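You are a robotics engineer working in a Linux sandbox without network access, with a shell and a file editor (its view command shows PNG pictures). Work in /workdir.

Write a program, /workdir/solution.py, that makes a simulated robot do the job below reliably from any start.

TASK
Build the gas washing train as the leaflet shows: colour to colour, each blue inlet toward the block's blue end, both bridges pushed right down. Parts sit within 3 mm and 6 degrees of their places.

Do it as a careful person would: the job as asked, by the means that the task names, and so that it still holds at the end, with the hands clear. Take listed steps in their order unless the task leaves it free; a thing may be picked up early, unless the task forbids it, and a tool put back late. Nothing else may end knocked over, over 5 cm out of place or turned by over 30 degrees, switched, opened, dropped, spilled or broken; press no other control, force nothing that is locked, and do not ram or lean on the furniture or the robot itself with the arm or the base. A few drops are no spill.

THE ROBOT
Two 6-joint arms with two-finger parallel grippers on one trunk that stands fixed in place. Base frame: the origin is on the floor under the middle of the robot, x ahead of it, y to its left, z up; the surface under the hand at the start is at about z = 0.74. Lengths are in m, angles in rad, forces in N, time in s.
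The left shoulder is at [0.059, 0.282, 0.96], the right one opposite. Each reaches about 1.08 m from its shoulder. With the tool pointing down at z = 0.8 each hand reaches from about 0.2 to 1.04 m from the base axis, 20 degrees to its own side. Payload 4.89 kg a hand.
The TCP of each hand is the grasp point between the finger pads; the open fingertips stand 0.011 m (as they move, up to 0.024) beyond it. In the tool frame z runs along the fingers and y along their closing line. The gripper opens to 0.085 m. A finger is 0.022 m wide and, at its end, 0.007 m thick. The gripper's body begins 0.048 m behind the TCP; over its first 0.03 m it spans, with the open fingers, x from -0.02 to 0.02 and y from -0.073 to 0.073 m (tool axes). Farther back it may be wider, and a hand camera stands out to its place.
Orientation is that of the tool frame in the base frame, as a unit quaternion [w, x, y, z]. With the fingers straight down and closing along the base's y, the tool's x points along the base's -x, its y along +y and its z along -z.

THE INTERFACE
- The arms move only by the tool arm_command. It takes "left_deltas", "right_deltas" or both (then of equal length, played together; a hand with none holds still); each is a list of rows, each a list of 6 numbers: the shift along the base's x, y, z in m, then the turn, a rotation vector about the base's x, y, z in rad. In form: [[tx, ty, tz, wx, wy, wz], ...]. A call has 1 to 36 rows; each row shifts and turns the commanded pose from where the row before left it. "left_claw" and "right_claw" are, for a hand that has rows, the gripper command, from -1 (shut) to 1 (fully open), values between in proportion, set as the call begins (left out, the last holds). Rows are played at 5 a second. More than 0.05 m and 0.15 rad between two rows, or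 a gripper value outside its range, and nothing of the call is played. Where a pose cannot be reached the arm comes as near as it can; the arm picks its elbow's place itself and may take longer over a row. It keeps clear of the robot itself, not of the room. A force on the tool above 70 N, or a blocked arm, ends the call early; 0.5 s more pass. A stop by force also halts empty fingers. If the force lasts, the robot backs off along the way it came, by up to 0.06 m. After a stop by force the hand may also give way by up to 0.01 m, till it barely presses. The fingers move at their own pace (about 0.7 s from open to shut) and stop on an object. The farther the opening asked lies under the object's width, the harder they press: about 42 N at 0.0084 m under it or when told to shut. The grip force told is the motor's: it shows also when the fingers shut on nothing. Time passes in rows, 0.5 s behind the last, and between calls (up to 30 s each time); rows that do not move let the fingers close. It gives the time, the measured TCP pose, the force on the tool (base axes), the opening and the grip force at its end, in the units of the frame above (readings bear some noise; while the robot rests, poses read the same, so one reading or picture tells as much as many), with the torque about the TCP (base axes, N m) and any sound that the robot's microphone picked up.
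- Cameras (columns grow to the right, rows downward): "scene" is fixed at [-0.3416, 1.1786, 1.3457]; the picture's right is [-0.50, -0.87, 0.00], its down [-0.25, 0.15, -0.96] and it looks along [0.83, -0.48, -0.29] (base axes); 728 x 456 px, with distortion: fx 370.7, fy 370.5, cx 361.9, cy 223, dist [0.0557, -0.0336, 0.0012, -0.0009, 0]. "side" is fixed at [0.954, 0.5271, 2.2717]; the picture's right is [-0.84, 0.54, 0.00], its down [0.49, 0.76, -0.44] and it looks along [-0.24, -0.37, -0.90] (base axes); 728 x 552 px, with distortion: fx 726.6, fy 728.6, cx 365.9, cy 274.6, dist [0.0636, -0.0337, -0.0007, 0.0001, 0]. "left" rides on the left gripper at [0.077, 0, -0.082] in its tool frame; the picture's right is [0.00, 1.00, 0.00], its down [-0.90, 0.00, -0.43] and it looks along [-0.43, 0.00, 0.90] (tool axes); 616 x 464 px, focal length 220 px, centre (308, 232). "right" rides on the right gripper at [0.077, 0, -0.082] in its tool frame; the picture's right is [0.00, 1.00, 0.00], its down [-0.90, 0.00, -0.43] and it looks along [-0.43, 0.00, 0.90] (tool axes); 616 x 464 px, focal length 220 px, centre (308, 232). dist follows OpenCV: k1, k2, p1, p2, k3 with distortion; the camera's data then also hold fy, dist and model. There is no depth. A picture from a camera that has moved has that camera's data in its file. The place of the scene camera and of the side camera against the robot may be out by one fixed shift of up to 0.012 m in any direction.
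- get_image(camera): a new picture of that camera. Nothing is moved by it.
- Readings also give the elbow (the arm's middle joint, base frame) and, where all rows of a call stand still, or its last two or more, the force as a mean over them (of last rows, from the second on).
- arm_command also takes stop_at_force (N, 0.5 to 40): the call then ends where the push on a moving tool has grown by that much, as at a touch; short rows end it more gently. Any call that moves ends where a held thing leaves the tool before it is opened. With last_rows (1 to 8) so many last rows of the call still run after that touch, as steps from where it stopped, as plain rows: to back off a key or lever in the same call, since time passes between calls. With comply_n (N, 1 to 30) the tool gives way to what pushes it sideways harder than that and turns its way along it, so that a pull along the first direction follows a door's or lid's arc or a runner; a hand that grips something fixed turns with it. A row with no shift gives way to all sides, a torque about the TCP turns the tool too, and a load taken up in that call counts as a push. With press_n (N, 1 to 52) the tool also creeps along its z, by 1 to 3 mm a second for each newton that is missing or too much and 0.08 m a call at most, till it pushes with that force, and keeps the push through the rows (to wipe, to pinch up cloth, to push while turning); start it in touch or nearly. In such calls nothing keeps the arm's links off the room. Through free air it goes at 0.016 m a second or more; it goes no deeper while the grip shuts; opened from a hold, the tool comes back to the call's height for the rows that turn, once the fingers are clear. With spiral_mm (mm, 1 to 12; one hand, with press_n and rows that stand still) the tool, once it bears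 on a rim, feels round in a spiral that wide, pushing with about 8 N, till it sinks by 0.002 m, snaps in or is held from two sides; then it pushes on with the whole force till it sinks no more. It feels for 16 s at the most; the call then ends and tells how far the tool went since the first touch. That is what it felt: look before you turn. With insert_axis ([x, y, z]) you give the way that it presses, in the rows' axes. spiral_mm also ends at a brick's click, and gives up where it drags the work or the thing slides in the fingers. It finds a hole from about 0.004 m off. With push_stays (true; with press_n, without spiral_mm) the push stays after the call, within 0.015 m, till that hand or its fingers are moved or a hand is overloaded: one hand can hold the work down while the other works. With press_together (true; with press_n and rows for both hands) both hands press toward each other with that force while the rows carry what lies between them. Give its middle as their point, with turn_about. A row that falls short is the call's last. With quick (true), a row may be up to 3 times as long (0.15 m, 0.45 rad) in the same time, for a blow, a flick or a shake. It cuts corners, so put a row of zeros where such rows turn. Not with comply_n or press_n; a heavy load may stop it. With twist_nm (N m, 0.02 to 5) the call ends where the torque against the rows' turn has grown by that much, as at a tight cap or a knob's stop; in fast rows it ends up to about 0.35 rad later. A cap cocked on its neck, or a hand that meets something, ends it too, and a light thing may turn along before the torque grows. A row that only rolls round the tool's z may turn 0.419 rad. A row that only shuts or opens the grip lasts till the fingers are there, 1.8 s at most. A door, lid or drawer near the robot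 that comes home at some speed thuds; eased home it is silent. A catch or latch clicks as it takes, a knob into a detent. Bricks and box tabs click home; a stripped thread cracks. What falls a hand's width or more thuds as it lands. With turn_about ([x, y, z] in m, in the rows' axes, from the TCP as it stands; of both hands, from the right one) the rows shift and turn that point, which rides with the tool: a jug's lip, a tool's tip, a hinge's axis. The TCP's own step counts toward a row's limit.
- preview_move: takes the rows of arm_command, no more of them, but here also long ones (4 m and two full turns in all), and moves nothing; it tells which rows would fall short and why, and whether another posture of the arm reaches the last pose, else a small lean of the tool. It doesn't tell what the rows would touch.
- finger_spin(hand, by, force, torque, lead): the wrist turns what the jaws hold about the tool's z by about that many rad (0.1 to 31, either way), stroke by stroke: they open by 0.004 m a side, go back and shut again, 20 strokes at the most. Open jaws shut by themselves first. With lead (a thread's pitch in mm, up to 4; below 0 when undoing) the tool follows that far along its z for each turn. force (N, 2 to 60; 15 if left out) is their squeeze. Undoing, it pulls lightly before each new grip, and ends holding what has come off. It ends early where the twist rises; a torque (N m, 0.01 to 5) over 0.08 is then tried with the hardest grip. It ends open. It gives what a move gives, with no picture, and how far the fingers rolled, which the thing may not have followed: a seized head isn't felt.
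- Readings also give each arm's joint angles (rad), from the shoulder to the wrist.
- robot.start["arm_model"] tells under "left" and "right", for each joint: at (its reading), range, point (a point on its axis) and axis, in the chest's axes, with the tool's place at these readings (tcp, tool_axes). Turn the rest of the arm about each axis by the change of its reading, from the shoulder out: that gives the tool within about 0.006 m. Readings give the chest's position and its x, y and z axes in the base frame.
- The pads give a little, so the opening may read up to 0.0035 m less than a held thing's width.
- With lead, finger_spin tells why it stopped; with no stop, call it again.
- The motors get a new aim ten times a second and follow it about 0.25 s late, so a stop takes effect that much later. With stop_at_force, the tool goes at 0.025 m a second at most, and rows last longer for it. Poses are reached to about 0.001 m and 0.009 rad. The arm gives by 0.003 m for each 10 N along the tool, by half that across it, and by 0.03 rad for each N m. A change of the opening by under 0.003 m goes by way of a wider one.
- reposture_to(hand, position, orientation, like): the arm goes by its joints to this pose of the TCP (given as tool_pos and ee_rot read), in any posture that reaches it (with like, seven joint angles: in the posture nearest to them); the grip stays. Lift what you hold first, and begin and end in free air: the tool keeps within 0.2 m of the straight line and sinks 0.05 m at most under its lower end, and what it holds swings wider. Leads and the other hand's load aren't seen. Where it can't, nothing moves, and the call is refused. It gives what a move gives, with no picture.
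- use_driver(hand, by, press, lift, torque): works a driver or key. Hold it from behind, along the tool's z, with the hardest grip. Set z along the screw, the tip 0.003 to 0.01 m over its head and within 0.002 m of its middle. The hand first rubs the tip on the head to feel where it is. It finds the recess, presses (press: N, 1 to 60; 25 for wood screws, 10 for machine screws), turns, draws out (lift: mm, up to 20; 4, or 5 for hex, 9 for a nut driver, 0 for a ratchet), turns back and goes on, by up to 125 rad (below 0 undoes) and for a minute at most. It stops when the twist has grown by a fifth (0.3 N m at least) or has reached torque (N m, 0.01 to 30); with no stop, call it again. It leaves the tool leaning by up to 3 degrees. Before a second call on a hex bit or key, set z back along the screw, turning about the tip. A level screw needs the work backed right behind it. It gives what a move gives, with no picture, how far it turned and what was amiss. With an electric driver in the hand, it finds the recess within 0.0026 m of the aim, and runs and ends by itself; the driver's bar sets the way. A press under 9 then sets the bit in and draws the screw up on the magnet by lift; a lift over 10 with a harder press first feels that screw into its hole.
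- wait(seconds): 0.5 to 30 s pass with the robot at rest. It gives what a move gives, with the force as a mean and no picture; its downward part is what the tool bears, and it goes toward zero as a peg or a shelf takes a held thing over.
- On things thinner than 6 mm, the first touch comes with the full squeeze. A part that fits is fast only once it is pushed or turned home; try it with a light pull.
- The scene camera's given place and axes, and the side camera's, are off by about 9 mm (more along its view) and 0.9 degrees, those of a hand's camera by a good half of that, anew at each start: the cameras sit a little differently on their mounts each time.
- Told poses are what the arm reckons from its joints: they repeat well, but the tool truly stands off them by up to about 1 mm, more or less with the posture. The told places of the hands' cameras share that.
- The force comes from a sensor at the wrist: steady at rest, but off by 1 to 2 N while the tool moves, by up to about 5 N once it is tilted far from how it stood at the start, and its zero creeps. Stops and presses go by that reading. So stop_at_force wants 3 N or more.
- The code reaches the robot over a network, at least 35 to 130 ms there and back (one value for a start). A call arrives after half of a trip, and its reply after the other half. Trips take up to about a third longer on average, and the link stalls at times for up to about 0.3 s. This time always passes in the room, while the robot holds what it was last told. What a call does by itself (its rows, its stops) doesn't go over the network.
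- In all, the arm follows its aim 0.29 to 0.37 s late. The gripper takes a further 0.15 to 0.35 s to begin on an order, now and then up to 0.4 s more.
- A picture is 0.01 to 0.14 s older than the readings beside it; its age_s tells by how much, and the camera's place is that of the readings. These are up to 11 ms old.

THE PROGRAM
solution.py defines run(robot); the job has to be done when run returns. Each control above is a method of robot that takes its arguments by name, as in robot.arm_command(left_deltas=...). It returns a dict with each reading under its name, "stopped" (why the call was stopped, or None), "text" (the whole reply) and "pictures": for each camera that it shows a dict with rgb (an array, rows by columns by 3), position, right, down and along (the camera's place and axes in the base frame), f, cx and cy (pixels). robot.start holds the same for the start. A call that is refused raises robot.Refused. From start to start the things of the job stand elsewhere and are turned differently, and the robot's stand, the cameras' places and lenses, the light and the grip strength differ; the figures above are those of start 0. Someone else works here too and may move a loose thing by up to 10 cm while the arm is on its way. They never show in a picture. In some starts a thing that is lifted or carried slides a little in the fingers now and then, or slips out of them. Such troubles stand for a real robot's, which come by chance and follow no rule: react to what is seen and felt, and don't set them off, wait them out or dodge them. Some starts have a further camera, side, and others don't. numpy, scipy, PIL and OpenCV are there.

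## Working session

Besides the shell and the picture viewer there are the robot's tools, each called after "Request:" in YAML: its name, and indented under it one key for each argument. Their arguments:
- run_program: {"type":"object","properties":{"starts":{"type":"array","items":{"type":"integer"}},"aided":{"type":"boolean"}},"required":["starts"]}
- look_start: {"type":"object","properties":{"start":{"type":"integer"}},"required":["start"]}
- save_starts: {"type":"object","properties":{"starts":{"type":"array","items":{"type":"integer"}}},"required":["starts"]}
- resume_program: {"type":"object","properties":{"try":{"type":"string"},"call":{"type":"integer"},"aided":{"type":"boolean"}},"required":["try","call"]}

Start 0 reads:
time_s: 0.0
left_tool_pos: [0.5545, 0.2807, 1.089]
left_ee_rot: [0.0, 0.0, 1.0, 0.0]
left_ft_force: [0.0, 0.0, 0.0]
left_torque: [0.0, 0.0, 0.0]
left_width: 0.0852
left_grasp_force: 0.0
left_joint angles: [0.01, 0.019, 0.0, 1.689, 1.709, 1.571, 0.01]
left_elbow: [0.068, 0.413, 1.385]
right_tool_pos: [0.5283, -0.1875, 1.0481]
right_ee_rot: [0.0, -0.001, 1.0, 0.0]
right_ft_force: [0.0, 0.0, 0.0]
right_torque: [0.0, 0.0, 0.0]
right_width: 0.0852
right_grasp_force: 0.0
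right_joint angles: [0.202, 0.059, 0.0, 1.754, 1.812, 1.571, 0.201]
right_elbow: [0.0831, -0.4082, 1.3838]
chest position: [0.0, 0.0001, 0.96]
chest axes: [[1.0, 0.0, 0.0], [0.0, 1.0, 0.0], [0.0, 0.0, 1.0]]
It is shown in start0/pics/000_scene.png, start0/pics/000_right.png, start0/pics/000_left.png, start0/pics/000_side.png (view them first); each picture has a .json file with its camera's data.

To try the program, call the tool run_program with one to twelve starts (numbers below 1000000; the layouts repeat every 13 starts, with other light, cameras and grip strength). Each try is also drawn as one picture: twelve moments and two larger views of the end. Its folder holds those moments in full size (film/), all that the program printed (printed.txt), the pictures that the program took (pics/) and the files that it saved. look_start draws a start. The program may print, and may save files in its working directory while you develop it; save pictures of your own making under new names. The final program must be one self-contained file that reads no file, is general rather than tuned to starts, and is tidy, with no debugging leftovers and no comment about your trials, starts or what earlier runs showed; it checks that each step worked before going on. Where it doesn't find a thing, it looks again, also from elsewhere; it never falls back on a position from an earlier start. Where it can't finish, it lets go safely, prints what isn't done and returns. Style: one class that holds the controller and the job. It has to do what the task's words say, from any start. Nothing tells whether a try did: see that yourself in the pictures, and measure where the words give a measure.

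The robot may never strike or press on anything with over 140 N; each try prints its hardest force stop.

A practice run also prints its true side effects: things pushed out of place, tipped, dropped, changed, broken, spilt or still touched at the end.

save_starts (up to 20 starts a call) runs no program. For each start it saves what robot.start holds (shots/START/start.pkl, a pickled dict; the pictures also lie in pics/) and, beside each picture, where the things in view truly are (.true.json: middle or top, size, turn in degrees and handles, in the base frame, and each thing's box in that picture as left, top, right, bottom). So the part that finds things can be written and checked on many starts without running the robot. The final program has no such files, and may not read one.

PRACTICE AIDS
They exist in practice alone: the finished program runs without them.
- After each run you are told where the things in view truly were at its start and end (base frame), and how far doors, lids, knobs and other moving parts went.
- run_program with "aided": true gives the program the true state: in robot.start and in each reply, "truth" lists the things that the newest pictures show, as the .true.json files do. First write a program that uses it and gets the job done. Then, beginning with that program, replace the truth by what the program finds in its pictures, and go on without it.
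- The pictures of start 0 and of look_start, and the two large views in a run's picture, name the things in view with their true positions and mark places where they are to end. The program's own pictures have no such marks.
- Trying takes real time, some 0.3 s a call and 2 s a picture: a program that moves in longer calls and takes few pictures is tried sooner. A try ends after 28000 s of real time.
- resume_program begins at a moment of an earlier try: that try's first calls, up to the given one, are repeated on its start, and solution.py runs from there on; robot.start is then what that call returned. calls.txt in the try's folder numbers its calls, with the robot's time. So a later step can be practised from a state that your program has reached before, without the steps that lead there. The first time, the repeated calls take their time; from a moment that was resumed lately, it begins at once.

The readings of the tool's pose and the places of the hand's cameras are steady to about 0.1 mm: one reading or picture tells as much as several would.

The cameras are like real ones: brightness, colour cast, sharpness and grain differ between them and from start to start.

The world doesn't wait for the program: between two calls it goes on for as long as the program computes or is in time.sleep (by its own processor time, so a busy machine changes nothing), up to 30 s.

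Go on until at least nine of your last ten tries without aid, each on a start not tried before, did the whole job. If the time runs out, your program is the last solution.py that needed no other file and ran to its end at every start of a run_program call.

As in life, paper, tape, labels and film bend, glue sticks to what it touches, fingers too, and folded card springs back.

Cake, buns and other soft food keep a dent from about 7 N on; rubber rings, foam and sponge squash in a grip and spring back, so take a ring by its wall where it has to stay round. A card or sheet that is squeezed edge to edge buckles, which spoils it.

```bash
cd /workdir; ls -laR . | head -60; cat start0/pics/*.json; nproc; free -g; python3 -c "import cv2, scipy, numpy, PIL; print(cv2.__version__, scipy.__version__, numpy.__version__, PIL.__version__)"; python3 --version
```

```text
.:
total 16
drwxr-xr-x  4 agent agent 4096 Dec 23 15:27 .
drwxr-xr-x 22 root  root  4096 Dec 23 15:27 ..
drwxr-xr-x  2 agent agent 4096 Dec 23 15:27 pics
drwxr-xr-x  3 agent agent 4096 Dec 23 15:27 start0

./pics:
total 8
drwxr-xr-x 2 agent agent 4096 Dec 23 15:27 .
drwxr-xr-x 4 agent agent 4096 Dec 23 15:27 ..

./start0:
total 12
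drwxr-xr-x 3 agent agent 4096 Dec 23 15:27 .
drwxr-xr-x 4 agent agent 4096 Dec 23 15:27 ..
drwxr-xr-x 2 agent agent 4096 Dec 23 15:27 pics

./start0/pics:
total 1860
drwxr-xr-x 2 agent agent   4096 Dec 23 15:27 .
drwxr-xr-x 3 agent agent   4096 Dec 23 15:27 ..
-rw-r--r-- 1 agent agent    196 Jan  1  1970 000_left.json
-rw-r--r-- 1 agent agent 420948 Jan  1  1970 000_left.png
-rw-r--r-- 1 agent agent    196 Jan  1  1970 000_right.json
-rw-r--r-- 1 agent agent 373864 Jan  1  1970 000_right.png
-rw-r--r-- 1 agent agent    279 Jan  1  1970 000_scene.json
-rw-r--r-- 1 agent agent 468514 Jan  1  1970 000_scene.png
-rw-r--r-- 1 agent agent    273 Jan  1  1970 000_side.json
-rw-r--r-- 1 agent agent 606289 Jan  1  1970 000_side.png
{"position": [0.4779, 0.2796, 1.1704], "right": [-0.0001, 1.0, 0.0003], "down": [0.9022, -0.0001, 0.4314], "along": [0.4314, 0.0002, -0.9022], "f": 219.7, "cx": 308.0, "cy": 232.0, "age_s": 0.028}{"position": [0.4521, -0.1872, 1.1302], "right": [-0.0013, 1.0, 0.0009], "down": [0.9025, 0.0009, 0.4307], "along": [0.4307, 0.0013, -0.9025], "f": 219.7, "cx": 308.0, "cy": 232.0, "age_s": 0.034}{"position": [-0.3416, 1.1786, 1.3457], "right": [-0.4992, -0.8665, 0.0], "down": [-0.2532, 0.1459, -0.9563], "along": [0.8286, -0.4774, -0.2922], "f": 370.7, "cx": 361.9, "cy": 223.0, "fy": 370.5, "dist": [0.0557, -0.0336, 0.0012, -0.0009, 0], "model": "radial", "age_s": 0.096}{"position": [0.954, 0.5271, 2.2717], "right": [-0.8417, 0.54, 0.0], "down": [0.4856, 0.7569, -0.4374], "along": [-0.2362, -0.3681, -0.8993], "f": 726.6, "cx": 365.9, "cy": 274.6, "fy": 728.6, "dist": [0.0636, -0.0337, -0.0007, 0.0001, 0], "model": "radial", "age_s": 0.05}2
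               total        used        free      shared  buff/cache   available
Mem:               3           0           3           0           0           3
Swap:              0           0           0
4.12.0 1.16.1 2.3.5 12.3.0
Python 3.13.15
```

View /workdir/start0/pics/000_scene.png

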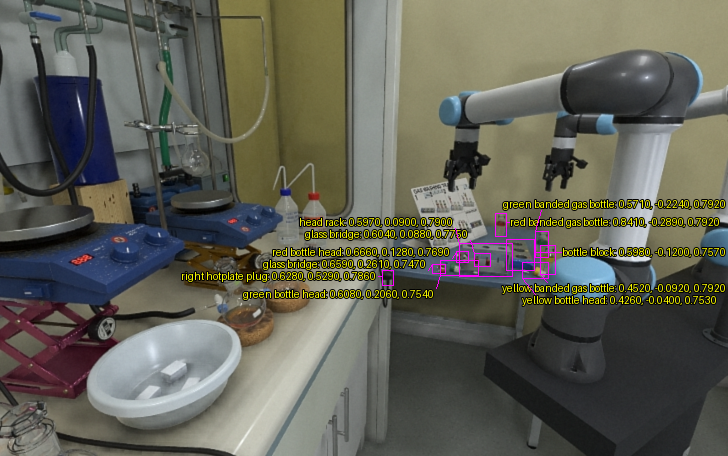

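View /workdir/start0/pics/000_side.png

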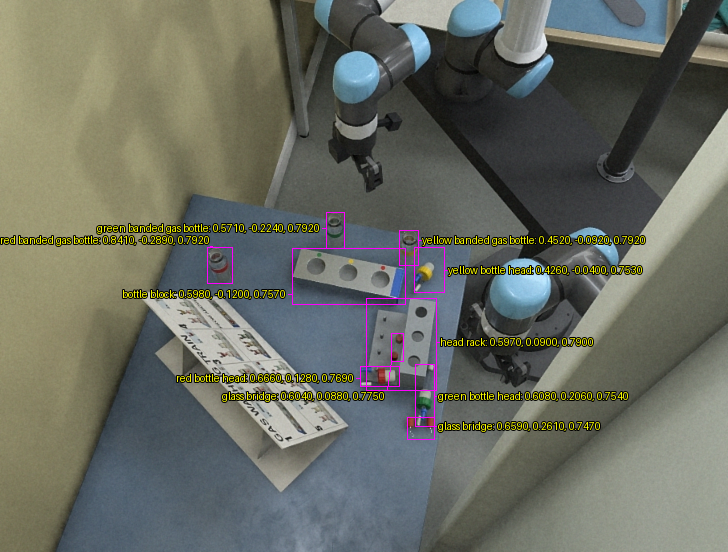

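View /workdir/start0/pics/000_left.png

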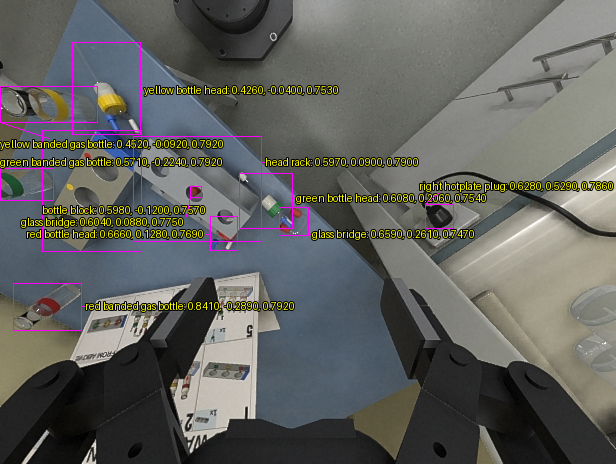

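View /workdir/start0/pics/000_right.png

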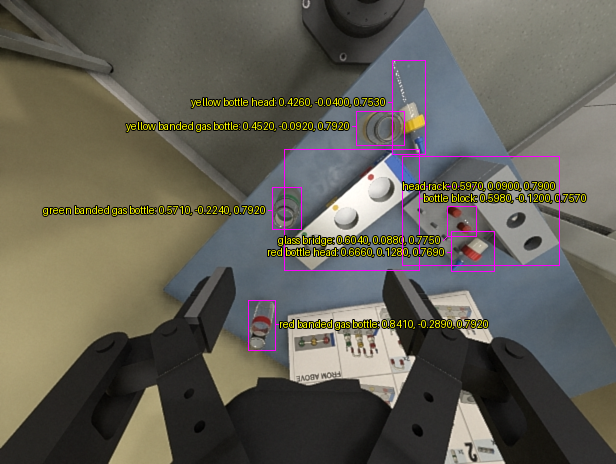

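Request:
save_starts:
  starts: [0,1,2,3,4,5,6,7,8,9,10,11,12]

```text
shots/0: start.pkl, pics/000_scene.true.json, pics/000_right.true.json, pics/000_left.true.json, pics/000_side.true.json
shots/1: start.pkl, pics/000_scene.true.json, pics/000_right.true.json, pics/000_left.true.json, pics/000_side.true.json
shots/2: start.pkl, pics/000_scene.true.json, pics/000_right.true.json, pics/000_left.true.json, pics/000_side.true.json
shots/3: start.pkl, pics/000_scene.true.json, pics/000_right.true.json, pics/000_left.true.json, pics/000_side.true.json
shots/4: start.pkl, pics/000_scene.true.json, pics/000_right.true.json, pics/000_left.true.json, pics/000_side.true.json
shots/5: start.pkl, pics/000_scene.true.json, pics/000_right.true.json, pics/000_left.true.json, pics/000_side.true.json
shots/6: start.pkl, pics/000_scene.true.json, pics/000_right.true.json, pics/000_left.true.json, pics/000_side.true.json
shots/7: start.pkl, pics/000_scene.true.json, pics/000_right.true.json, pics/000_left.true.json, pics/000_side.true.json
shots/8: start.pkl, pics/000_scene.true.json, pics/000_right.true.json, pics/000_left.true.json, pics/000_side.true.json
shots/9: start.pkl, pics/000_scene.true.json, pics/000_right.true.json, pics/000_left.true.json, pics/000_side.true.json
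shots/10: start.pkl, pics/000_scene.true.json, pics/000_right.true.json, pics/000_left.true.json, pics/000_side.true.json
shots/11: start.pkl, pics/000_scene.true.json, pics/000_right.true.json, pics/000_left.true.json, pics/000_side.true.json
shots/12: start.pkl, pics/000_scene.true.json, pics/000_right.true.json, pics/000_left.true.json, pics/000_side.true.json
```

```bash
cd /workdir; ls -R shots/0; cat shots/0/pics/000_side.true.json; echo; python3 -c "
import pickle
s=pickle.load(open('shots/0/start.pkl','rb'))
for k,v in s.items():
    if k=='pictures':
        for c,p in v.items(): print(c,{a:(b.shape if a=='rgb' else b) for a,b in p.items()})
    else: print(k,':',v)
"
```

```text
shots/0:
pics
start.pkl

shots/0/pics:
000_left.json
000_left.png
000_left.true.json
000_right.json
000_right.png
000_right.true.json
000_scene.json
000_scene.png
000_scene.true.json
000_side.json
000_side.png
000_side.true.json
{"time_s": 0.0, "things": [{"name": "bottle block", "centre": [0.598, -0.12, 0.757], "size": [0.248, 0.076, 0.034], "yaw": -46.0, "tilt": 0, "foot_top_z": [0.74, 0.774], "box": [292, 248, 405, 304]}, {"name": "red banded gas bottle", "centre": [0.841, -0.289, 0.792], "size": [0.042, 0.042, 0.105], "yaw": -5.0, "tilt": 0, "foot_top_z": [0.74, 0.845], "box": [207, 247, 232, 283]}, {"name": "red bottle head", "centre": [0.666, 0.128, 0.769], "size": [0.045, 0.034, 0.097], "yaw": 60.0, "tilt": 90, "foot_top_z": [0.741, 0.797], "box": [360, 366, 399, 386]}, {"name": "yellow banded gas bottle", "centre": [0.452, -0.092, 0.792], "size": [0.042, 0.042, 0.105], "yaw": -15.0, "tilt": 0, "foot_top_z": [0.74, 0.845], "box": [399, 230, 418, 265]}, {"name": "yellow bottle head", "centre": [0.426, -0.04, 0.753], "size": [0.045, 0.034, 0.137], "yaw": 71.0, "tilt": 79, "foot_top_z":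 [0.715, 0.792], "box": [414, 247, 444, 292]}, {"name": "green banded gas bottle", "centre": [0.571, -0.224, 0.792], "size": [0.042, 0.042, 0.105], "yaw": -12.0, "tilt": 0, "foot_top_z": [0.74, 0.845], "box": [326, 212, 344, 248]}, {"name": "green bottle head", "centre": [0.608, 0.206, 0.754], "size": [0.045, 0.034, 0.137], "yaw": -7.0, "tilt": 81, "foot_top_z": [0.718, 0.79], "box": [415, 364, 434, 426]}, {"name": "glass bridge", "centre": [0.604, 0.088, 0.775], "size": [0.058, 0.016, 0.046], "yaw": -139.0, "tilt": 0, "foot_top_z": [0.752, 0.798], "box": [391, 333, 403, 361]}, {"name": "glass bridge", "centre": [0.659, 0.261, 0.747], "size": [0.058, 0.016, 0.046], "yaw": -34.0, "tilt": 99, "foot_top_z": [0.736, 0.758], "box": [407, 417, 434, 439]}, {"name": "head rack", "centre": [0.597, 0.09, 0.79], "size": [0.125, 0.17, 0.1], "yaw": -42.0, "tilt": 0, "foot_top_z": [0.74, 0.84], "box": [366, 298, 436, 390]}, {"name": "right hotplate plug", "centre": [0.628, 0.529, 0.786], "size": [0.036, 0.052, 0.051], "yaw": -45.0, "tilt": 90, "foot_top_z": [0.76, 0.812]}]}
stopped : None
text : time_s: 0.0
left_tool_pos: [0.5545, 0.2807, 1.089]
left_ee_rot: [0.0, 0.0, 1.0, 0.0]
left_ft_force: [0.0, 0.0, 0.0]
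left_torque: [0.0, 0.0, 0.0]
left_width: 0.0852
left_grasp_force: 0.0
left_joint angles: [0.01, 0.019, 0.0, 1.689, 1.709, 1.571, 0.01]
left_elbow: [0.068, 0.413, 1.385]
right_tool_pos: [0.5283, -0.1875, 1.0481]
right_ee_rot: [0.0, -0.001, 1.0, 0.0]
right_ft_force: [0.0, 0.0, 0.0]
right_torque: [0.0, 0.0, 0.0]
right_width: 0.0852
right_grasp_force: 0.0
right_joint angles: [0.202, 0.059, 0.0, 1.754, 1.812, 1.571, 0.201]
right_elbow: [0.0831, -0.4082, 1.3838]
chest position: [0.0, 0.0001, 0.96]
chest axes: [[1.0, 0.0, 0.0], [0.0, 1.0, 0.0], [0.0, 0.0, 1.0]]
time_s : 0.0
left_tool_pos : [0.5545, 0.2807, 1.089]
left_ee_rot : [0.0, 0.0, 1.0, 0.0]
left_ft_force : [0.0, 0.0, 0.0]
left_torque : [0.0, 0.0, 0.0]
left_width : 0.0852
left_grasp_force : 0.0
left_joint angles : [0.01, 0.019, 0.0, 1.689, 1.709, 1.571, 0.01]
left_elbow : [0.068, 0.413, 1.385]
right_tool_pos : [0.5283, -0.1875, 1.0481]
right_ee_rot : [0.0, -0.001, 1.0, 0.0]
right_ft_force : [0.0, 0.0, 0.0]
right_torque : [0.0, 0.0, 0.0]
right_width : 0.0852
right_grasp_force : 0.0
right_joint angles : [0.202, 0.059, 0.0, 1.754, 1.812, 1.571, 0.201]
right_elbow : [0.0831, -0.4082, 1.3838]
chest position : [0.0, 0.0001, 0.96]
chest axes : [[1.0, 0.0, 0.0], [0.0, 1.0, 0.0], [0.0, 0.0, 1.0]]
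scene {'position': array([-0.3416,  1.1786,  1.3457]), 'right': array([-0.4992, -0.8665,  0.    ]), 'down': array([-0.2532,  0.1459, -0.9563]), 'along': array([ 0.8286, -0.4774, -0.2922]), 'f': 370.7, 'cx': 361.9, 'cy': 223.0, 'fy': 370.5, 'dist': array([ 0.0557, -0.0336,  0.0012, -0.0009,  0.    ]), 'model': 'radial', 'age_s': 0.096, 'rgb': (456, 728, 3)}
right {'position': array([ 0.4521, -0.1872,  1.1302]), 'right': array([-1.3e-03,  1.0e+00,  9.0e-04]), 'down': array([9.025e-01, 9.000e-04, 4.307e-01]), 'along': array([ 0.4307,  0.0013, -0.9025]), 'f': 219.7, 'cx': 308.0, 'cy': 232.0, 'age_s': 0.034, 'rgb': (464, 616, 3)}
left {'position': array([0.4779, 0.2796, 1.1704]), 'right': array([-1.e-04,  1.e+00,  3.e-04]), 'down': array([ 9.022e-01, -1.000e-04,  4.314e-01]), 'along': array([ 4.314e-01,  2.000e-04, -9.022e-01]), 'f': 219.7, 'cx': 308.0, 'cy': 232.0, 'age_s': 0.028, 'rgb': (464, 616, 3)}
side {'position': array([0.954 , 0.5271, 2.2717]), 'right': array([-0.8417,  0.54  ,  0.    ]), 'down': array([ 0.4856,  0.7569, -0.4374]), 'along': array([-0.2362, -0.3681, -0.8993]), 'f': 726.6, 'cx': 365.9, 'cy': 274.6, 'fy': 728.6, 'dist': array([ 0.0636, -0.0337, -0.0007,  0.0001,  0.    ]), 'model': 'radial', 'age_s': 0.05, 'rgb': (552, 728, 3)}
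arm_model : {'left': {'at': [0.01047, 0.0185, 0.0, 1.69, 1.70868, 1.5701, 0.01047], 'range': [[-2.96706, 2.96706], [-1.65806, 1.95477], [0.0, 0.0], [0.03491, 2.86234], [-1.15192, 4.76475], [-2.96706, 2.96706], [-3.05433, 3.05433]], 'point': [[0.06, 0.42, 0.0], [0.0586, 0.282, 0.0], [0.0586, 0.282, 0.0], [0.0678, 0.4129, 0.4249], [0.4561, 0.4089, 0.3711], [0.4547, 0.2819, 0.3711], [0.5548, 0.2808, 0.2712]], 'axis': [[0.0, 0.0, -1.0], [0.0104, 0.9999, 0.0], [0.0, 0.0, 0.0], [0.0104, 0.9999, 0.0], [-0.0104, -0.9999, 0.0], [0.9999, -0.0104, 0.0002], [-0.0002, 0.0006, 1.0]], 'slides': [False, False, False, False, False, False, False], 'tcp': [0.5548, 0.2807, 0.1291], 'tool_axes': [[-1.0, 0.0, -0.0002], [0.0, 1.0, -0.0006], [0.0002, -0.0006, -1.0]]}, 'right': {'at': [0.20176, 0.05899, 0.0, 1.75388, 1.81218, 1.57097, 0.20054], 'range': [[-2.96706, 2.96706], [-1.65806, 1.95477], [0.0, 0.0], [0.03491, 2.86234], [-1.15192, 4.76475], [-2.96706, 2.96706], [-3.05433, 3.05433]], 'point': [[0.06, -0.42, 0.0], [0.0324, -0.2848, 0.0], [0.0324, -0.2848, 0.0], [0.0832, -0.4081, 0.4243], [0.456, -0.3319, 0.3303], [0.4306, -0.2074, 0.3303], [0.5285, -0.1874, 0.2302]], 'axis': [[0.0, 0.0, 1.0], [-0.2003, 0.9797, 0.0], [0.0, 0.0, 0.0], [-0.2003, 0.9797, 0.0], [0.2003, -0.9797, 0.0], [-0.9797, -0.2003, 0.0008], [-0.0008, -0.0003, -1.0]], 'slides': [False, False, False, False, False, False, False], 'tcp': [0.5284, -0.1875, 0.0881], 'tool_axes': [[-1.0, -0.0011, 0.0008], [-0.0011, 1.0, -0.0003], [-0.0008, -0.0003, -1.0]]}}
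```

```bash
cd /workdir; python3 -c "
import pickle,json,glob
for i in range(13):
    s=pickle.load(open(f'shots/{i}/start.pkl','rb'))
    print('==',i,list(s['pictures']),s['left_tool_pos'],s['right_tool_pos'],s['left_ee_rot'],s['right_ee_rot'],s['chest position'], s['pictures']['left']['f'],s['pictures']['right']['f'],s['pictures']['left']['rgb'].shape)
    seen={}
    for f in sorted(glob.glob(f'shots/{i}/pics/*.true.json')):
        for t in json.load(open(f))['things']:
            seen[(t['name'],tuple(t['centre']))]=t
    for k in sorted(seen):
        t=seen[k]; print('   ',t['name'].ljust(26),t['centre'],t['size'],t['yaw'],t['tilt'],t['foot_top_z'],{a:b for a,b in t.items() if a not in ('name','centre','size','yaw','tilt','foot_top_z','box')} or '')
"
```

```text
== 0 ['scene', 'right', 'left', 'side'] [0.5545, 0.2807, 1.089] [0.5283, -0.1875, 1.0481] [0.0, 0.0, 1.0, 0.0] [0.0, -0.001, 1.0, 0.0] [0.0, 0.0001, 0.96] 219.7 219.7 (464, 616, 3)
    bottle block               [0.598, -0.12, 0.757] [0.248, 0.076, 0.034] -46.0 0 [0.74, 0.774] 
    glass bridge               [0.604, 0.088, 0.775] [0.058, 0.016, 0.046] -139.0 0 [0.752, 0.798] 
    glass bridge               [0.659, 0.261, 0.747] [0.058, 0.016, 0.046] -34.0 99 [0.736, 0.758] 
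    green banded gas bottle    [0.571, -0.224, 0.792] [0.042, 0.042, 0.105] -12.0 0 [0.74, 0.845] 
    green bottle head          [0.608, 0.206, 0.754] [0.045, 0.034, 0.137] -7.0 81 [0.718, 0.79] 
    head rack                  [0.597, 0.09, 0.79] [0.125, 0.17, 0.1] -42.0 0 [0.74, 0.84] 
    red banded gas bottle      [0.841, -0.289, 0.792] [0.042, 0.042, 0.105] -5.0 0 [0.74, 0.845] 
    red bottle head            [0.666, 0.128, 0.769] [0.045, 0.034, 0.097] 60.0 90 [0.741, 0.797] 
    right hotplate plug        [0.628, 0.529, 0.786] [0.036, 0.052, 0.051] -45.0 90 [0.76, 0.812] 
    yellow banded gas bottle   [0.452, -0.092, 0.792] [0.042, 0.042, 0.105] -15.0 0 [0.74, 0.845] 
    yellow bottle head         [0.426, -0.04, 0.753] [0.045, 0.034, 0.137] 71.0 79 [0.715, 0.792] 
== 1 ['scene', 'right', 'left', 'side'] [0.5227, 0.2019, 1.0653] [0.6569, -0.2614, 1.057] [0.0, -0.001, 1.0, 0.0] [0.001, -0.001, 1.0, 0.0] [-0.0001, 0.0, 0.9601] 219.7 219.7 (464, 616, 3)
    bottle block               [0.565, -0.203, 0.757] [0.248, 0.076, 0.034] -37.0 0 [0.74, 0.774] 
    gas train leaflet          [0.979, -0.043, 0.873] [0.42, 0.193, 0.265] -89.0 0 [0.74, 1.005] 
    glass bridge               [0.63, 0.012, 0.781] [0.058, 0.016, 0.046] 45.0 0 [0.758, 0.804] 
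    glass bridge               [0.686, 0.069, 0.781] [0.058, 0.016, 0.046] 45.0 0 [0.758, 0.804] 
    green banded gas bottle    [0.543, -0.033, 0.792] [0.042, 0.042, 0.105] 136.0 0 [0.74, 0.845] 
    green bottle head          [0.707, 0.121, 0.763] [0.045, 0.034, 0.137] 151.0 73 [0.716, 0.81] 
    head rack                  [0.627, 0.071, 0.79] [0.125, 0.17, 0.1] -45.0 0 [0.74, 0.84] 
    red banded gas bottle      [0.838, -0.357, 0.792] [0.042, 0.042, 0.105] -111.0 0 [0.74, 0.845] 
    red bottle head            [0.65, -0.021, 0.757] [0.045, 0.034, 0.097] -24.0 90 [0.729, 0.785] 
    right hotplate plug        [0.663, 0.494, 0.786] [0.036, 0.052, 0.051] -45.0 90 [0.76, 0.812] 
    yellow banded gas bottle   [0.468, -0.01, 0.792] [0.042, 0.042, 0.105] 98.0 0 [0.74, 0.845] 
    yellow bottle head         [0.563, 0.056, 0.823] [0.045, 0.034, 0.137] -45.0 0 [0.755, 0.892] 
== 2 ['scene', 'right', 'left', 'side'] [0.6543, 0.2653, 1.079] [0.4917, -0.2688, 1.0934] [0.0, 0.0, 1.0, 0.0] [0.0, 0.0, 1.0, 0.0] [-0.0001, 0.0001, 0.96] 219.7 219.7 (464, 616, 3)
    bottle block               [0.651, -0.186, 0.757] [0.248, 0.076, 0.034] -39.0 0 [0.74, 0.774] 
    glass bridge               [0.621, 0.011, 0.781] [0.058, 0.016, 0.046] 41.0 0 [0.758, 0.804] 
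    glass bridge               [0.685, 0.09, 0.775] [0.058, 0.016, 0.046] -154.0 0 [0.752, 0.798] 
    green banded gas bottle    [0.462, -0.151, 0.792] [0.042, 0.042, 0.105] -165.0 0 [0.74, 0.845] 
    green bottle head          [0.475, -0.103, 0.754] [0.045, 0.034, 0.137] 96.0 84 [0.72, 0.789] 
    head rack                  [0.622, 0.07, 0.79] [0.125, 0.17, 0.1] -49.0 0 [0.74, 0.84] 
    red banded gas bottle      [0.627, -0.306, 0.792] [0.042, 0.042, 0.105] 87.0 0 [0.74, 0.845] 
    red bottle head            [0.782, 0.149, 0.757] [0.045, 0.034, 0.097] -131.0 80 [0.721, 0.793] 
    right hotplate plug        [0.663, 0.494, 0.786] [0.036, 0.052, 0.051] -45.0 90 [0.76, 0.812] 
    yellow banded gas bottle   [0.492, -0.027, 0.792] [0.042, 0.042, 0.105] 62.0 0 [0.74, 0.845] 
    yellow bottle head         [0.557, 0.059, 0.823] [0.045, 0.034, 0.137] -49.0 0 [0.755, 0.892] 
== 3 ['scene', 'right', 'left', 'side'] [0.6512, 0.319, 1.0494] [0.5312, -0.1813, 1.0889] [0.0, 0.0, 1.0, 0.0] [0.001, 0.0, 1.0, 0.001] [0.0, 0.0, 0.9601] 219.7 219.7 (464, 616, 3)
    bottle block               [0.582, -0.17, 0.757] [0.248, 0.076, 0.034] 155.0 0 [0.74, 0.774] 
    coil spring                [0.702, 0.731, 0.915] [0.045, 0.031, 0.029] -133.0 7 [0.898, 0.932] 
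    ethanol wash bottle        [0.762, 0.705, 0.99] [0.074, 0.073, 0.18] -87.0 0 [0.9, 1.08] 
    glass bridge               [0.629, 0.01, 0.775] [0.058, 0.016, 0.046] 46.0 0 [0.752, 0.798] 
    glass bridge               [0.697, 0.059, 0.781] [0.058, 0.016, 0.046] 45.0 0 [0.758, 0.804] 
    green banded gas bottle    [0.441, -0.033, 0.792] [0.042, 0.042, 0.105] -75.0 0 [0.74, 0.845] 
    green bottle head          [0.707, 0.205, 0.754] [0.045, 0.034, 0.137] 3.0 84 [0.721, 0.788] 
    head rack                  [0.638, 0.062, 0.79] [0.125, 0.17, 0.1] -45.0 0 [0.74, 0.84] 
    red banded gas bottle      [0.796, -0.284, 0.792] [0.042, 0.042, 0.105] -167.0 0 [0.74, 0.845] 
    red bottle head            [0.653, 0.126, 0.843] [0.045, 0.034, 0.097] -45.0 0 [0.795, 0.892] 
    red wash bottle cap        [0.765, 0.737, 1.046] [0.097, 0.044, 0.265] -87.0 0 [0.913, 1.179] 
    right hotplate plug        [0.663, 0.494, 0.786] [0.036, 0.052, 0.051] -45.0 90 [0.76, 0.812] 
    yellow banded gas bottle   [0.668, 0.218, 0.792] [0.042, 0.042, 0.105] 31.0 0 [0.74, 0.845] 
    yellow bottle head         [0.466, 0.019, 0.755] [0.045, 0.034, 0.137] -105.0 82 [0.72, 0.789] 
== 4 ['scene', 'right', 'left', 'side'] [0.5251, 0.2959, 1.0318] [0.5876, -0.2827, 1.0186] [0.0, 0.0, 1.0, 0.0] [0.0, -0.002, 1.0, -0.001] [-0.0001, 0.0001, 0.96] 219.7 219.7 (464, 616, 3)
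    bottle block               [0.641, -0.14, 0.757] [0.248, 0.076, 0.034] -46.0 0 [0.74, 0.774] 
    glass bridge               [0.641, 0.003, 0.781] [0.058, 0.016, 0.046] 45.0 0 [0.758, 0.804] 
    glass bridge               [0.66, 0.177, 0.763] [0.058, 0.016, 0.046] -45.0 0 [0.74, 0.786] 
    green banded gas bottle    [0.483, 0.039, 0.792] [0.042, 0.042, 0.105] -43.0 0 [0.74, 0.845] 
    green bottle head          [0.613, 0.087, 0.823] [0.045, 0.034, 0.137] -45.0 0 [0.755, 0.892] 
    head rack                  [0.638, 0.062, 0.79] [0.125, 0.17, 0.1] -45.0 0 [0.74, 0.84] 
    red banded gas bottle      [0.622, -0.315, 0.792] [0.042, 0.042, 0.105] -5.0 0 [0.74, 0.845] 
    red bottle head            [0.672, 0.216, 0.756] [0.045, 0.034, 0.097] 18.0 90 [0.73, 0.783] 
    right hotplate plug        [0.663, 0.494, 0.786] [0.036, 0.052, 0.051] -45.0 90 [0.76, 0.812] 
    yellow banded gas bottle   [0.471, -0.129, 0.792] [0.042, 0.042, 0.105] -36.0 0 [0.74, 0.845] 
    yellow bottle head         [0.574, 0.047, 0.823] [0.045, 0.034, 0.137] -45.0 0 [0.755, 0.892] 
== 5 ['scene', 'right', 'left', 'side'] [0.5573, -0.0613, 1.0248] [0.4646, -0.6457, 1.0715] [0.0, 0.0, 1.0, 0.0] [0.002, -0.001, 1.0, 0.0] [0.0001, 0.0, 0.9599] 219.7 219.7 (464, 616, 3)
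    bottle block               [0.338, -0.527, 0.757] [0.248, 0.076, 0.034] 93.0 0 [0.74, 0.774] 
    gas train leaflet          [0.675, -0.702, 0.873] [0.42, 0.193, 0.265] -128.0 0 [0.74, 1.005] 
    glass bridge               [0.505, -0.451, 0.781] [0.058, 0.016, 0.046] 0.0 0 [0.758, 0.804] 
    glass bridge               [0.592, -0.424, 0.775] [0.058, 0.016, 0.046] 14.0 0 [0.752, 0.798] 
    green banded gas bottle    [0.31, -0.36, 0.792] [0.042, 0.042, 0.105] -90.0 0 [0.74, 0.845] 
    green bottle head          [0.468, -0.329, 0.754] [0.045, 0.034, 0.137] 128.0 81 [0.716, 0.793] 
    head rack                  [0.545, -0.407, 0.79] [0.125, 0.17, 0.1] -90.0 0 [0.74, 0.84] 
    red banded gas bottle      [0.27, -0.727, 0.792] [0.042, 0.042, 0.105] 178.0 0 [0.74, 0.845] 
    red bottle head            [0.518, -0.596, 0.756] [0.045, 0.034, 0.097] -120.0 90 [0.73, 0.783] 
    right hotplate plug        [0.868, -0.12, 0.786] [0.036, 0.052, 0.051] -90.0 90 [0.76, 0.812] 
    yellow banded gas bottle   [0.415, -0.316, 0.792] [0.042, 0.042, 0.105] 170.0 0 [0.74, 0.845] 
    yellow bottle head         [0.72, -0.35, 0.754] [0.045, 0.034, 0.137] -55.0 83 [0.717, 0.79] 
== 6 ['scene', 'right', 'left', 'side'] [0.5552, -0.078, 1.0772] [0.3673, -0.5228, 1.0779] [0.0, 0.0, 1.0, 0.0] [0.001, 0.0, 1.0, -0.001] [0.0, 0.0003, 0.9598] 219.7 219.7 (464, 616, 3)
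    bottle block               [0.39, -0.567, 0.757] [0.248, 0.076, 0.034] -93.0 0 [0.74, 0.774] 
    glass bridge               [0.505, -0.451, 0.781] [0.058, 0.016, 0.046] 0.0 0 [0.758, 0.804] 
    glass bridge               [0.543, -0.42, 0.775] [0.058, 0.016, 0.046] -175.0 0 [0.752, 0.798] 
    green banded gas bottle    [0.337, -0.33, 0.792] [0.042, 0.042, 0.105] -158.0 0 [0.74, 0.845] 
    green bottle head          [0.67, -0.312, 0.754] [0.045, 0.034, 0.137] -80.0 82 [0.718, 0.79] 
    head rack                  [0.545, -0.408, 0.79] [0.125, 0.17, 0.1] -90.0 0 [0.74, 0.84] 
    red banded gas bottle      [0.358, -0.783, 0.792] [0.042, 0.042, 0.105] -103.0 0 [0.74, 0.845] 
    red bottle head            [0.782, -0.428, 0.756] [0.045, 0.034, 0.097] -102.0 90 [0.73, 0.783] 
    right hotplate plug        [0.868, -0.12, 0.786] [0.036, 0.052, 0.051] -90.0 90 [0.76, 0.812] 
    yellow banded gas bottle   [0.302, -0.584, 0.792] [0.042, 0.042, 0.105] 160.0 0 [0.74, 0.845] 
    yellow bottle head         [0.332, -0.458, 0.754] [0.045, 0.034, 0.137] 177.0 83 [0.717, 0.79] 
== 7 ['scene', 'right', 'left', 'side'] [0.4659, -0.0899, 1.0224] [0.4016, -0.4634, 1.0228] [0.001, 0.001, 1.0, 0.0] [0.0, 0.0, 1.0, 0.0] [0.0, -0.0001, 0.9601] 219.7 219.7 (464, 616, 3)
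    bottle block               [0.419, -0.572, 0.757] [0.248, 0.076, 0.034] 85.0 0 [0.74, 0.774] 
    glass bridge               [0.523, -0.481, 0.775] [0.058, 0.016, 0.046] -29.0 0 [0.752, 0.798] 
    glass bridge               [0.66, -0.494, 0.775] [0.058, 0.016, 0.046] 26.0 0 [0.752, 0.798] 
    green banded gas bottle    [0.328, -0.39, 0.792] [0.042, 0.042, 0.105] 101.0 0 [0.74, 0.845] 
    green bottle head          [0.595, -0.422, 0.823] [0.045, 0.034, 0.137] -90.0 0 [0.755, 0.892] 
    head rack                  [0.595, -0.457, 0.79] [0.125, 0.17, 0.1] -90.0 0 [0.74, 0.84] 
    red banded gas bottle      [0.475, -0.766, 0.792] [0.042, 0.042, 0.105] 55.0 0 [0.74, 0.845] 
    red bottle head            [0.651, -0.422, 0.843] [0.045, 0.034, 0.097] -90.0 0 [0.795, 0.892] 
    yellow banded gas bottle   [0.418, -0.395, 0.792] [0.042, 0.042, 0.105] 84.0 0 [0.74, 0.845] 
    yellow bottle head         [0.758, -0.503, 0.755] [0.045, 0.034, 0.137] -167.0 85 [0.728, 0.782] 
== 8 ['scene', 'right', 'left', 'side'] [0.5385, 0.1567, 1.0243] [0.6784, -0.3026, 1.0566] [0.0, 0.0, 1.0, 0.0] [-0.002, 0.0, 1.0, -0.001] [0.0, -0.0, 0.9598] 219.7 219.7 (464, 616, 3)
    bottle block               [0.665, -0.213, 0.757] [0.248, 0.076, 0.034] -54.0 0 [0.74, 0.774] 
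    gas train leaflet          [1.03, -0.148, 0.873] [0.42, 0.193, 0.265] -86.0 0 [0.74, 1.005] 
    glass bridge               [0.695, -0.065, 0.781] [0.058, 0.016, 0.046] 40.0 0 [0.758, 0.804] 
    glass bridge               [0.732, 0.004, 0.775] [0.058, 0.016, 0.046] 74.0 0 [0.752, 0.798] 
    green banded gas bottle    [0.495, -0.211, 0.792] [0.042, 0.042, 0.105] -5.0 0 [0.74, 0.845] 
    green bottle head          [0.838, 0.115, 0.754] [0.045, 0.034, 0.137] 129.0 84 [0.72, 0.789] 
    head rack                  [0.698, -0.006, 0.79] [0.125, 0.17, 0.1] -50.0 0 [0.74, 0.84] 
    red banded gas bottle      [0.879, -0.356, 0.792] [0.042, 0.042, 0.105] 30.0 0 [0.74, 0.845] 
    red bottle head            [0.49, -0.148, 0.756] [0.045, 0.034, 0.097] 49.0 78 [0.721, 0.791] 
    right hotplate plug        [0.734, 0.423, 0.786] [0.036, 0.052, 0.051] -45.0 90 [0.76, 0.812] 
    yellow banded gas bottle   [0.563, -0.247, 0.792] [0.042, 0.042, 0.105] 142.0 0 [0.74, 0.845] 
    yellow bottle head         [0.524, -0.053, 0.754] [0.045, 0.034, 0.137] -44.0 83 [0.717, 0.79] 
== 9 ['scene', 'right', 'left', 'side'] [0.6579, 0.315, 1.0475] [0.5305, -0.1812, 1.0985] [0.001, 0.0, 1.0, -0.001] [0.0, 0.0, 1.0, 0.001] [-0.0, 0.0001, 0.9601] 219.7 219.7 (464, 616, 3)
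    bottle block               [0.646, -0.121, 0.757] [0.248, 0.076, 0.034] -90.0 0 [0.74, 0.774] 
    glass bridge               [0.756, -0.038, 0.781] [0.058, 0.016, 0.046] 2.0 0 [0.758, 0.804] 
    glass bridge               [0.889, -0.015, 0.77] [0.058, 0.016, 0.046] -132.0 17 [0.74, 0.801] 
    green banded gas bottle    [0.533, -0.22, 0.792] [0.042, 0.042, 0.105] -177.0 0 [0.74, 0.845] 
    green bottle head          [0.792, 0.042, 0.823] [0.045, 0.034, 0.137] -88.0 0 [0.755, 0.892] 
    head rack                  [0.794, 0.007, 0.79] [0.125, 0.17, 0.1] -88.0 0 [0.74, 0.84] 
    red banded gas bottle      [0.669, -0.422, 0.792] [0.042, 0.042, 0.105] 145.0 0 [0.74, 0.845] 
    red bottle head            [0.87, 0.089, 0.757] [0.045, 0.034, 0.097] 90.0 90 [0.73, 0.783] 
    yellow banded gas bottle   [0.555, 0.016, 0.792] [0.042, 0.042, 0.105] -138.0 0 [0.74, 0.845] 
    yellow bottle head         [0.736, 0.04, 0.823] [0.045, 0.034, 0.137] -88.0 0 [0.755, 0.892] 
== 10 ['scene', 'right', 'left', 'side'] [0.5567, -0.0684, 1.0298] [0.4495, -0.4875, 1.0277] [0.001, 0.0, 1.0, 0.0] [-0.001, 0.001, 1.0, 0.0] [-0.0, -0.0002, 0.96] 219.7 219.7 (464, 616, 3)
    bottle block               [0.406, -0.533, 0.757] [0.248, 0.076, 0.034] -89.0 0 [0.74, 0.774] 
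    gas train leaflet          [0.699, -0.667, 0.873] [0.42, 0.193, 0.265] -130.0 0 [0.74, 1.005] 
    glass bridge               [0.505, -0.401, 0.781] [0.058, 0.016, 0.046] 0.0 0 [0.758, 0.804] 
    glass bridge               [0.585, -0.401, 0.781] [0.058, 0.016, 0.046] 0.0 0 [0.758, 0.804] 
    green banded gas bottle    [0.317, -0.603, 0.792] [0.042, 0.042, 0.105] 123.0 0 [0.74, 0.845] 
    green bottle head          [0.545, -0.323, 0.823] [0.045, 0.034, 0.137] -90.0 0 [0.755, 0.892] 
    head rack                  [0.545, -0.358, 0.79] [0.125, 0.17, 0.1] -90.0 0 [0.74, 0.84] 
    red banded gas bottle      [0.319, -0.374, 0.792] [0.042, 0.042, 0.105] 69.0 0 [0.74, 0.845] 
    red bottle head            [0.761, -0.281, 0.756] [0.045, 0.034, 0.097] -86.0 90 [0.73, 0.783] 
    right hotplate plug        [0.868, -0.07, 0.786] [0.036, 0.052, 0.051] -90.0 90 [0.76, 0.812] 
    yellow banded gas bottle   [0.406, -0.287, 0.792] [0.042, 0.042, 0.105] 148.0 0 [0.74, 0.845] 
    yellow bottle head         [0.339, -0.28, 0.756] [0.045, 0.034, 0.137] -134.0 90 [0.73, 0.783] 
== 11 ['scene', 'right', 'left', 'side'] [0.4659, -0.0893, 1.0421] [0.2076, -0.9152, 1.0399] [0.0, 0.0, 1.0, 0.0] [0.0, 0.0, 1.0, 0.0] [-0.0001, 0.0002, 0.9599] 219.7 219.7 (464, 616, 3)
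    bottle block               [0.377, -0.555, 0.757] [0.248, 0.076, 0.034] -86.0 0 [0.74, 0.774] 
    glass bridge               [0.509, -0.418, 0.775] [0.058, 0.016, 0.046] -145.0 0 [0.752, 0.798] 
    glass bridge               [0.593, -0.441, 0.781] [0.058, 0.016, 0.046] 4.0 0 [0.758, 0.804] 
    green banded gas bottle    [0.28, -0.431, 0.792] [0.042, 0.042, 0.105] -56.0 0 [0.74, 0.845] 
    green bottle head          [0.426, -0.44, 0.754] [0.045, 0.034, 0.137] -142.0 81 [0.718, 0.79] 
    head rack                  [0.55, -0.4, 0.79] [0.125, 0.17, 0.1] -86.0 0 [0.74, 0.84] 
    red banded gas bottle      [0.296, -0.841, 0.792] [0.042, 0.042, 0.105] -147.0 0 [0.74, 0.845] 
    red bottle head            [0.751, -0.327, 0.756] [0.045, 0.034, 0.097] -71.0 83 [0.722, 0.79] 
    yellow banded gas bottle   [0.331, -0.358, 0.792] [0.042, 0.042, 0.105] 153.0 0 [0.74, 0.845] 
    yellow bottle head         [0.291, -0.494, 0.753] [0.045, 0.034, 0.137] 118.0 79 [0.715, 0.792] 
== 12 ['scene', 'right', 'left', 'side'] [0.5584, -0.0468, 1.0789] [0.3572, -0.4919, 1.0461] [0.0, 0.0, 1.0, 0.0] [0.0, 0.0, 1.0, -0.001] [-0.0001, -0.0, 0.9599] 219.7 219.7 (464, 616, 3)
    bottle block               [0.394, -0.5, 0.757] [0.248, 0.076, 0.034] -85.0 0 [0.74, 0.774] 
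    gas train leaflet          [0.681, -0.665, 0.873] [0.42, 0.193, 0.265] -121.0 0 [0.74, 1.005] 
    glass bridge               [0.505, -0.401, 0.781] [0.058, 0.016, 0.046] 0.0 0 [0.758, 0.804] 
    glass bridge               [0.585, -0.401, 0.781] [0.058, 0.016, 0.046] 0.0 0 [0.758, 0.804] 
    green banded gas bottle    [0.307, -0.301, 0.792] [0.042, 0.042, 0.105] -65.0 0 [0.74, 0.845] 
    green bottle head          [0.307, -0.387, 0.754] [0.045, 0.034, 0.137] -41.0 82 [0.724, 0.784] 
    head rack                  [0.545, -0.358, 0.79] [0.125, 0.17, 0.1] -90.0 0 [0.74, 0.84] 
    red banded gas bottle      [0.299, -0.661, 0.792] [0.042, 0.042, 0.105] -98.0 0 [0.74, 0.845] 
    red bottle head            [0.293, -0.352, 0.757] [0.045, 0.034, 0.097] 162.0 82 [0.726, 0.789] 
    right hotplate plug        [0.868, -0.07, 0.786] [0.036, 0.052, 0.051] -90.0 90 [0.76, 0.812] 
    yellow banded gas bottle   [0.29, -0.59, 0.792] [0.042, 0.042, 0.105] -158.0 0 [0.74, 0.845] 
    yellow bottle head         [0.651, -0.368, 0.806] [0.045, 0.034, 0.137] 141.0 16 [0.734, 0.878] 
```

```bash
cd /workdir; mkdir -p v; python3 -c "
import pickle,cv2,numpy as np
ims=[]
for i in range(13):
    s=pickle.load(open(f'shots/{i}/start.pkl','rb'))
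    ims.append(s['pictures']['right']['rgb'][...,::-1])
ims+= [np.zeros_like(ims[0])]*3
for k in range(2):
    cv2.imwrite(f'v/r{k}.png',np.vstack([np.hstack(ims[k*6+j*3:k*6+j*3+3]) for j in range(2)]))
s=pickle.load(open('shots/0/start.pkl','rb'))
cv2.imwrite('v/side0.png',cv2.resize(s['pictures']['side']['rgb'][180:500,130:480,::-1],None,fx=4,fy=4,interpolation=cv2.INTER_CUBIC))
"
```

```text
(no output)
```

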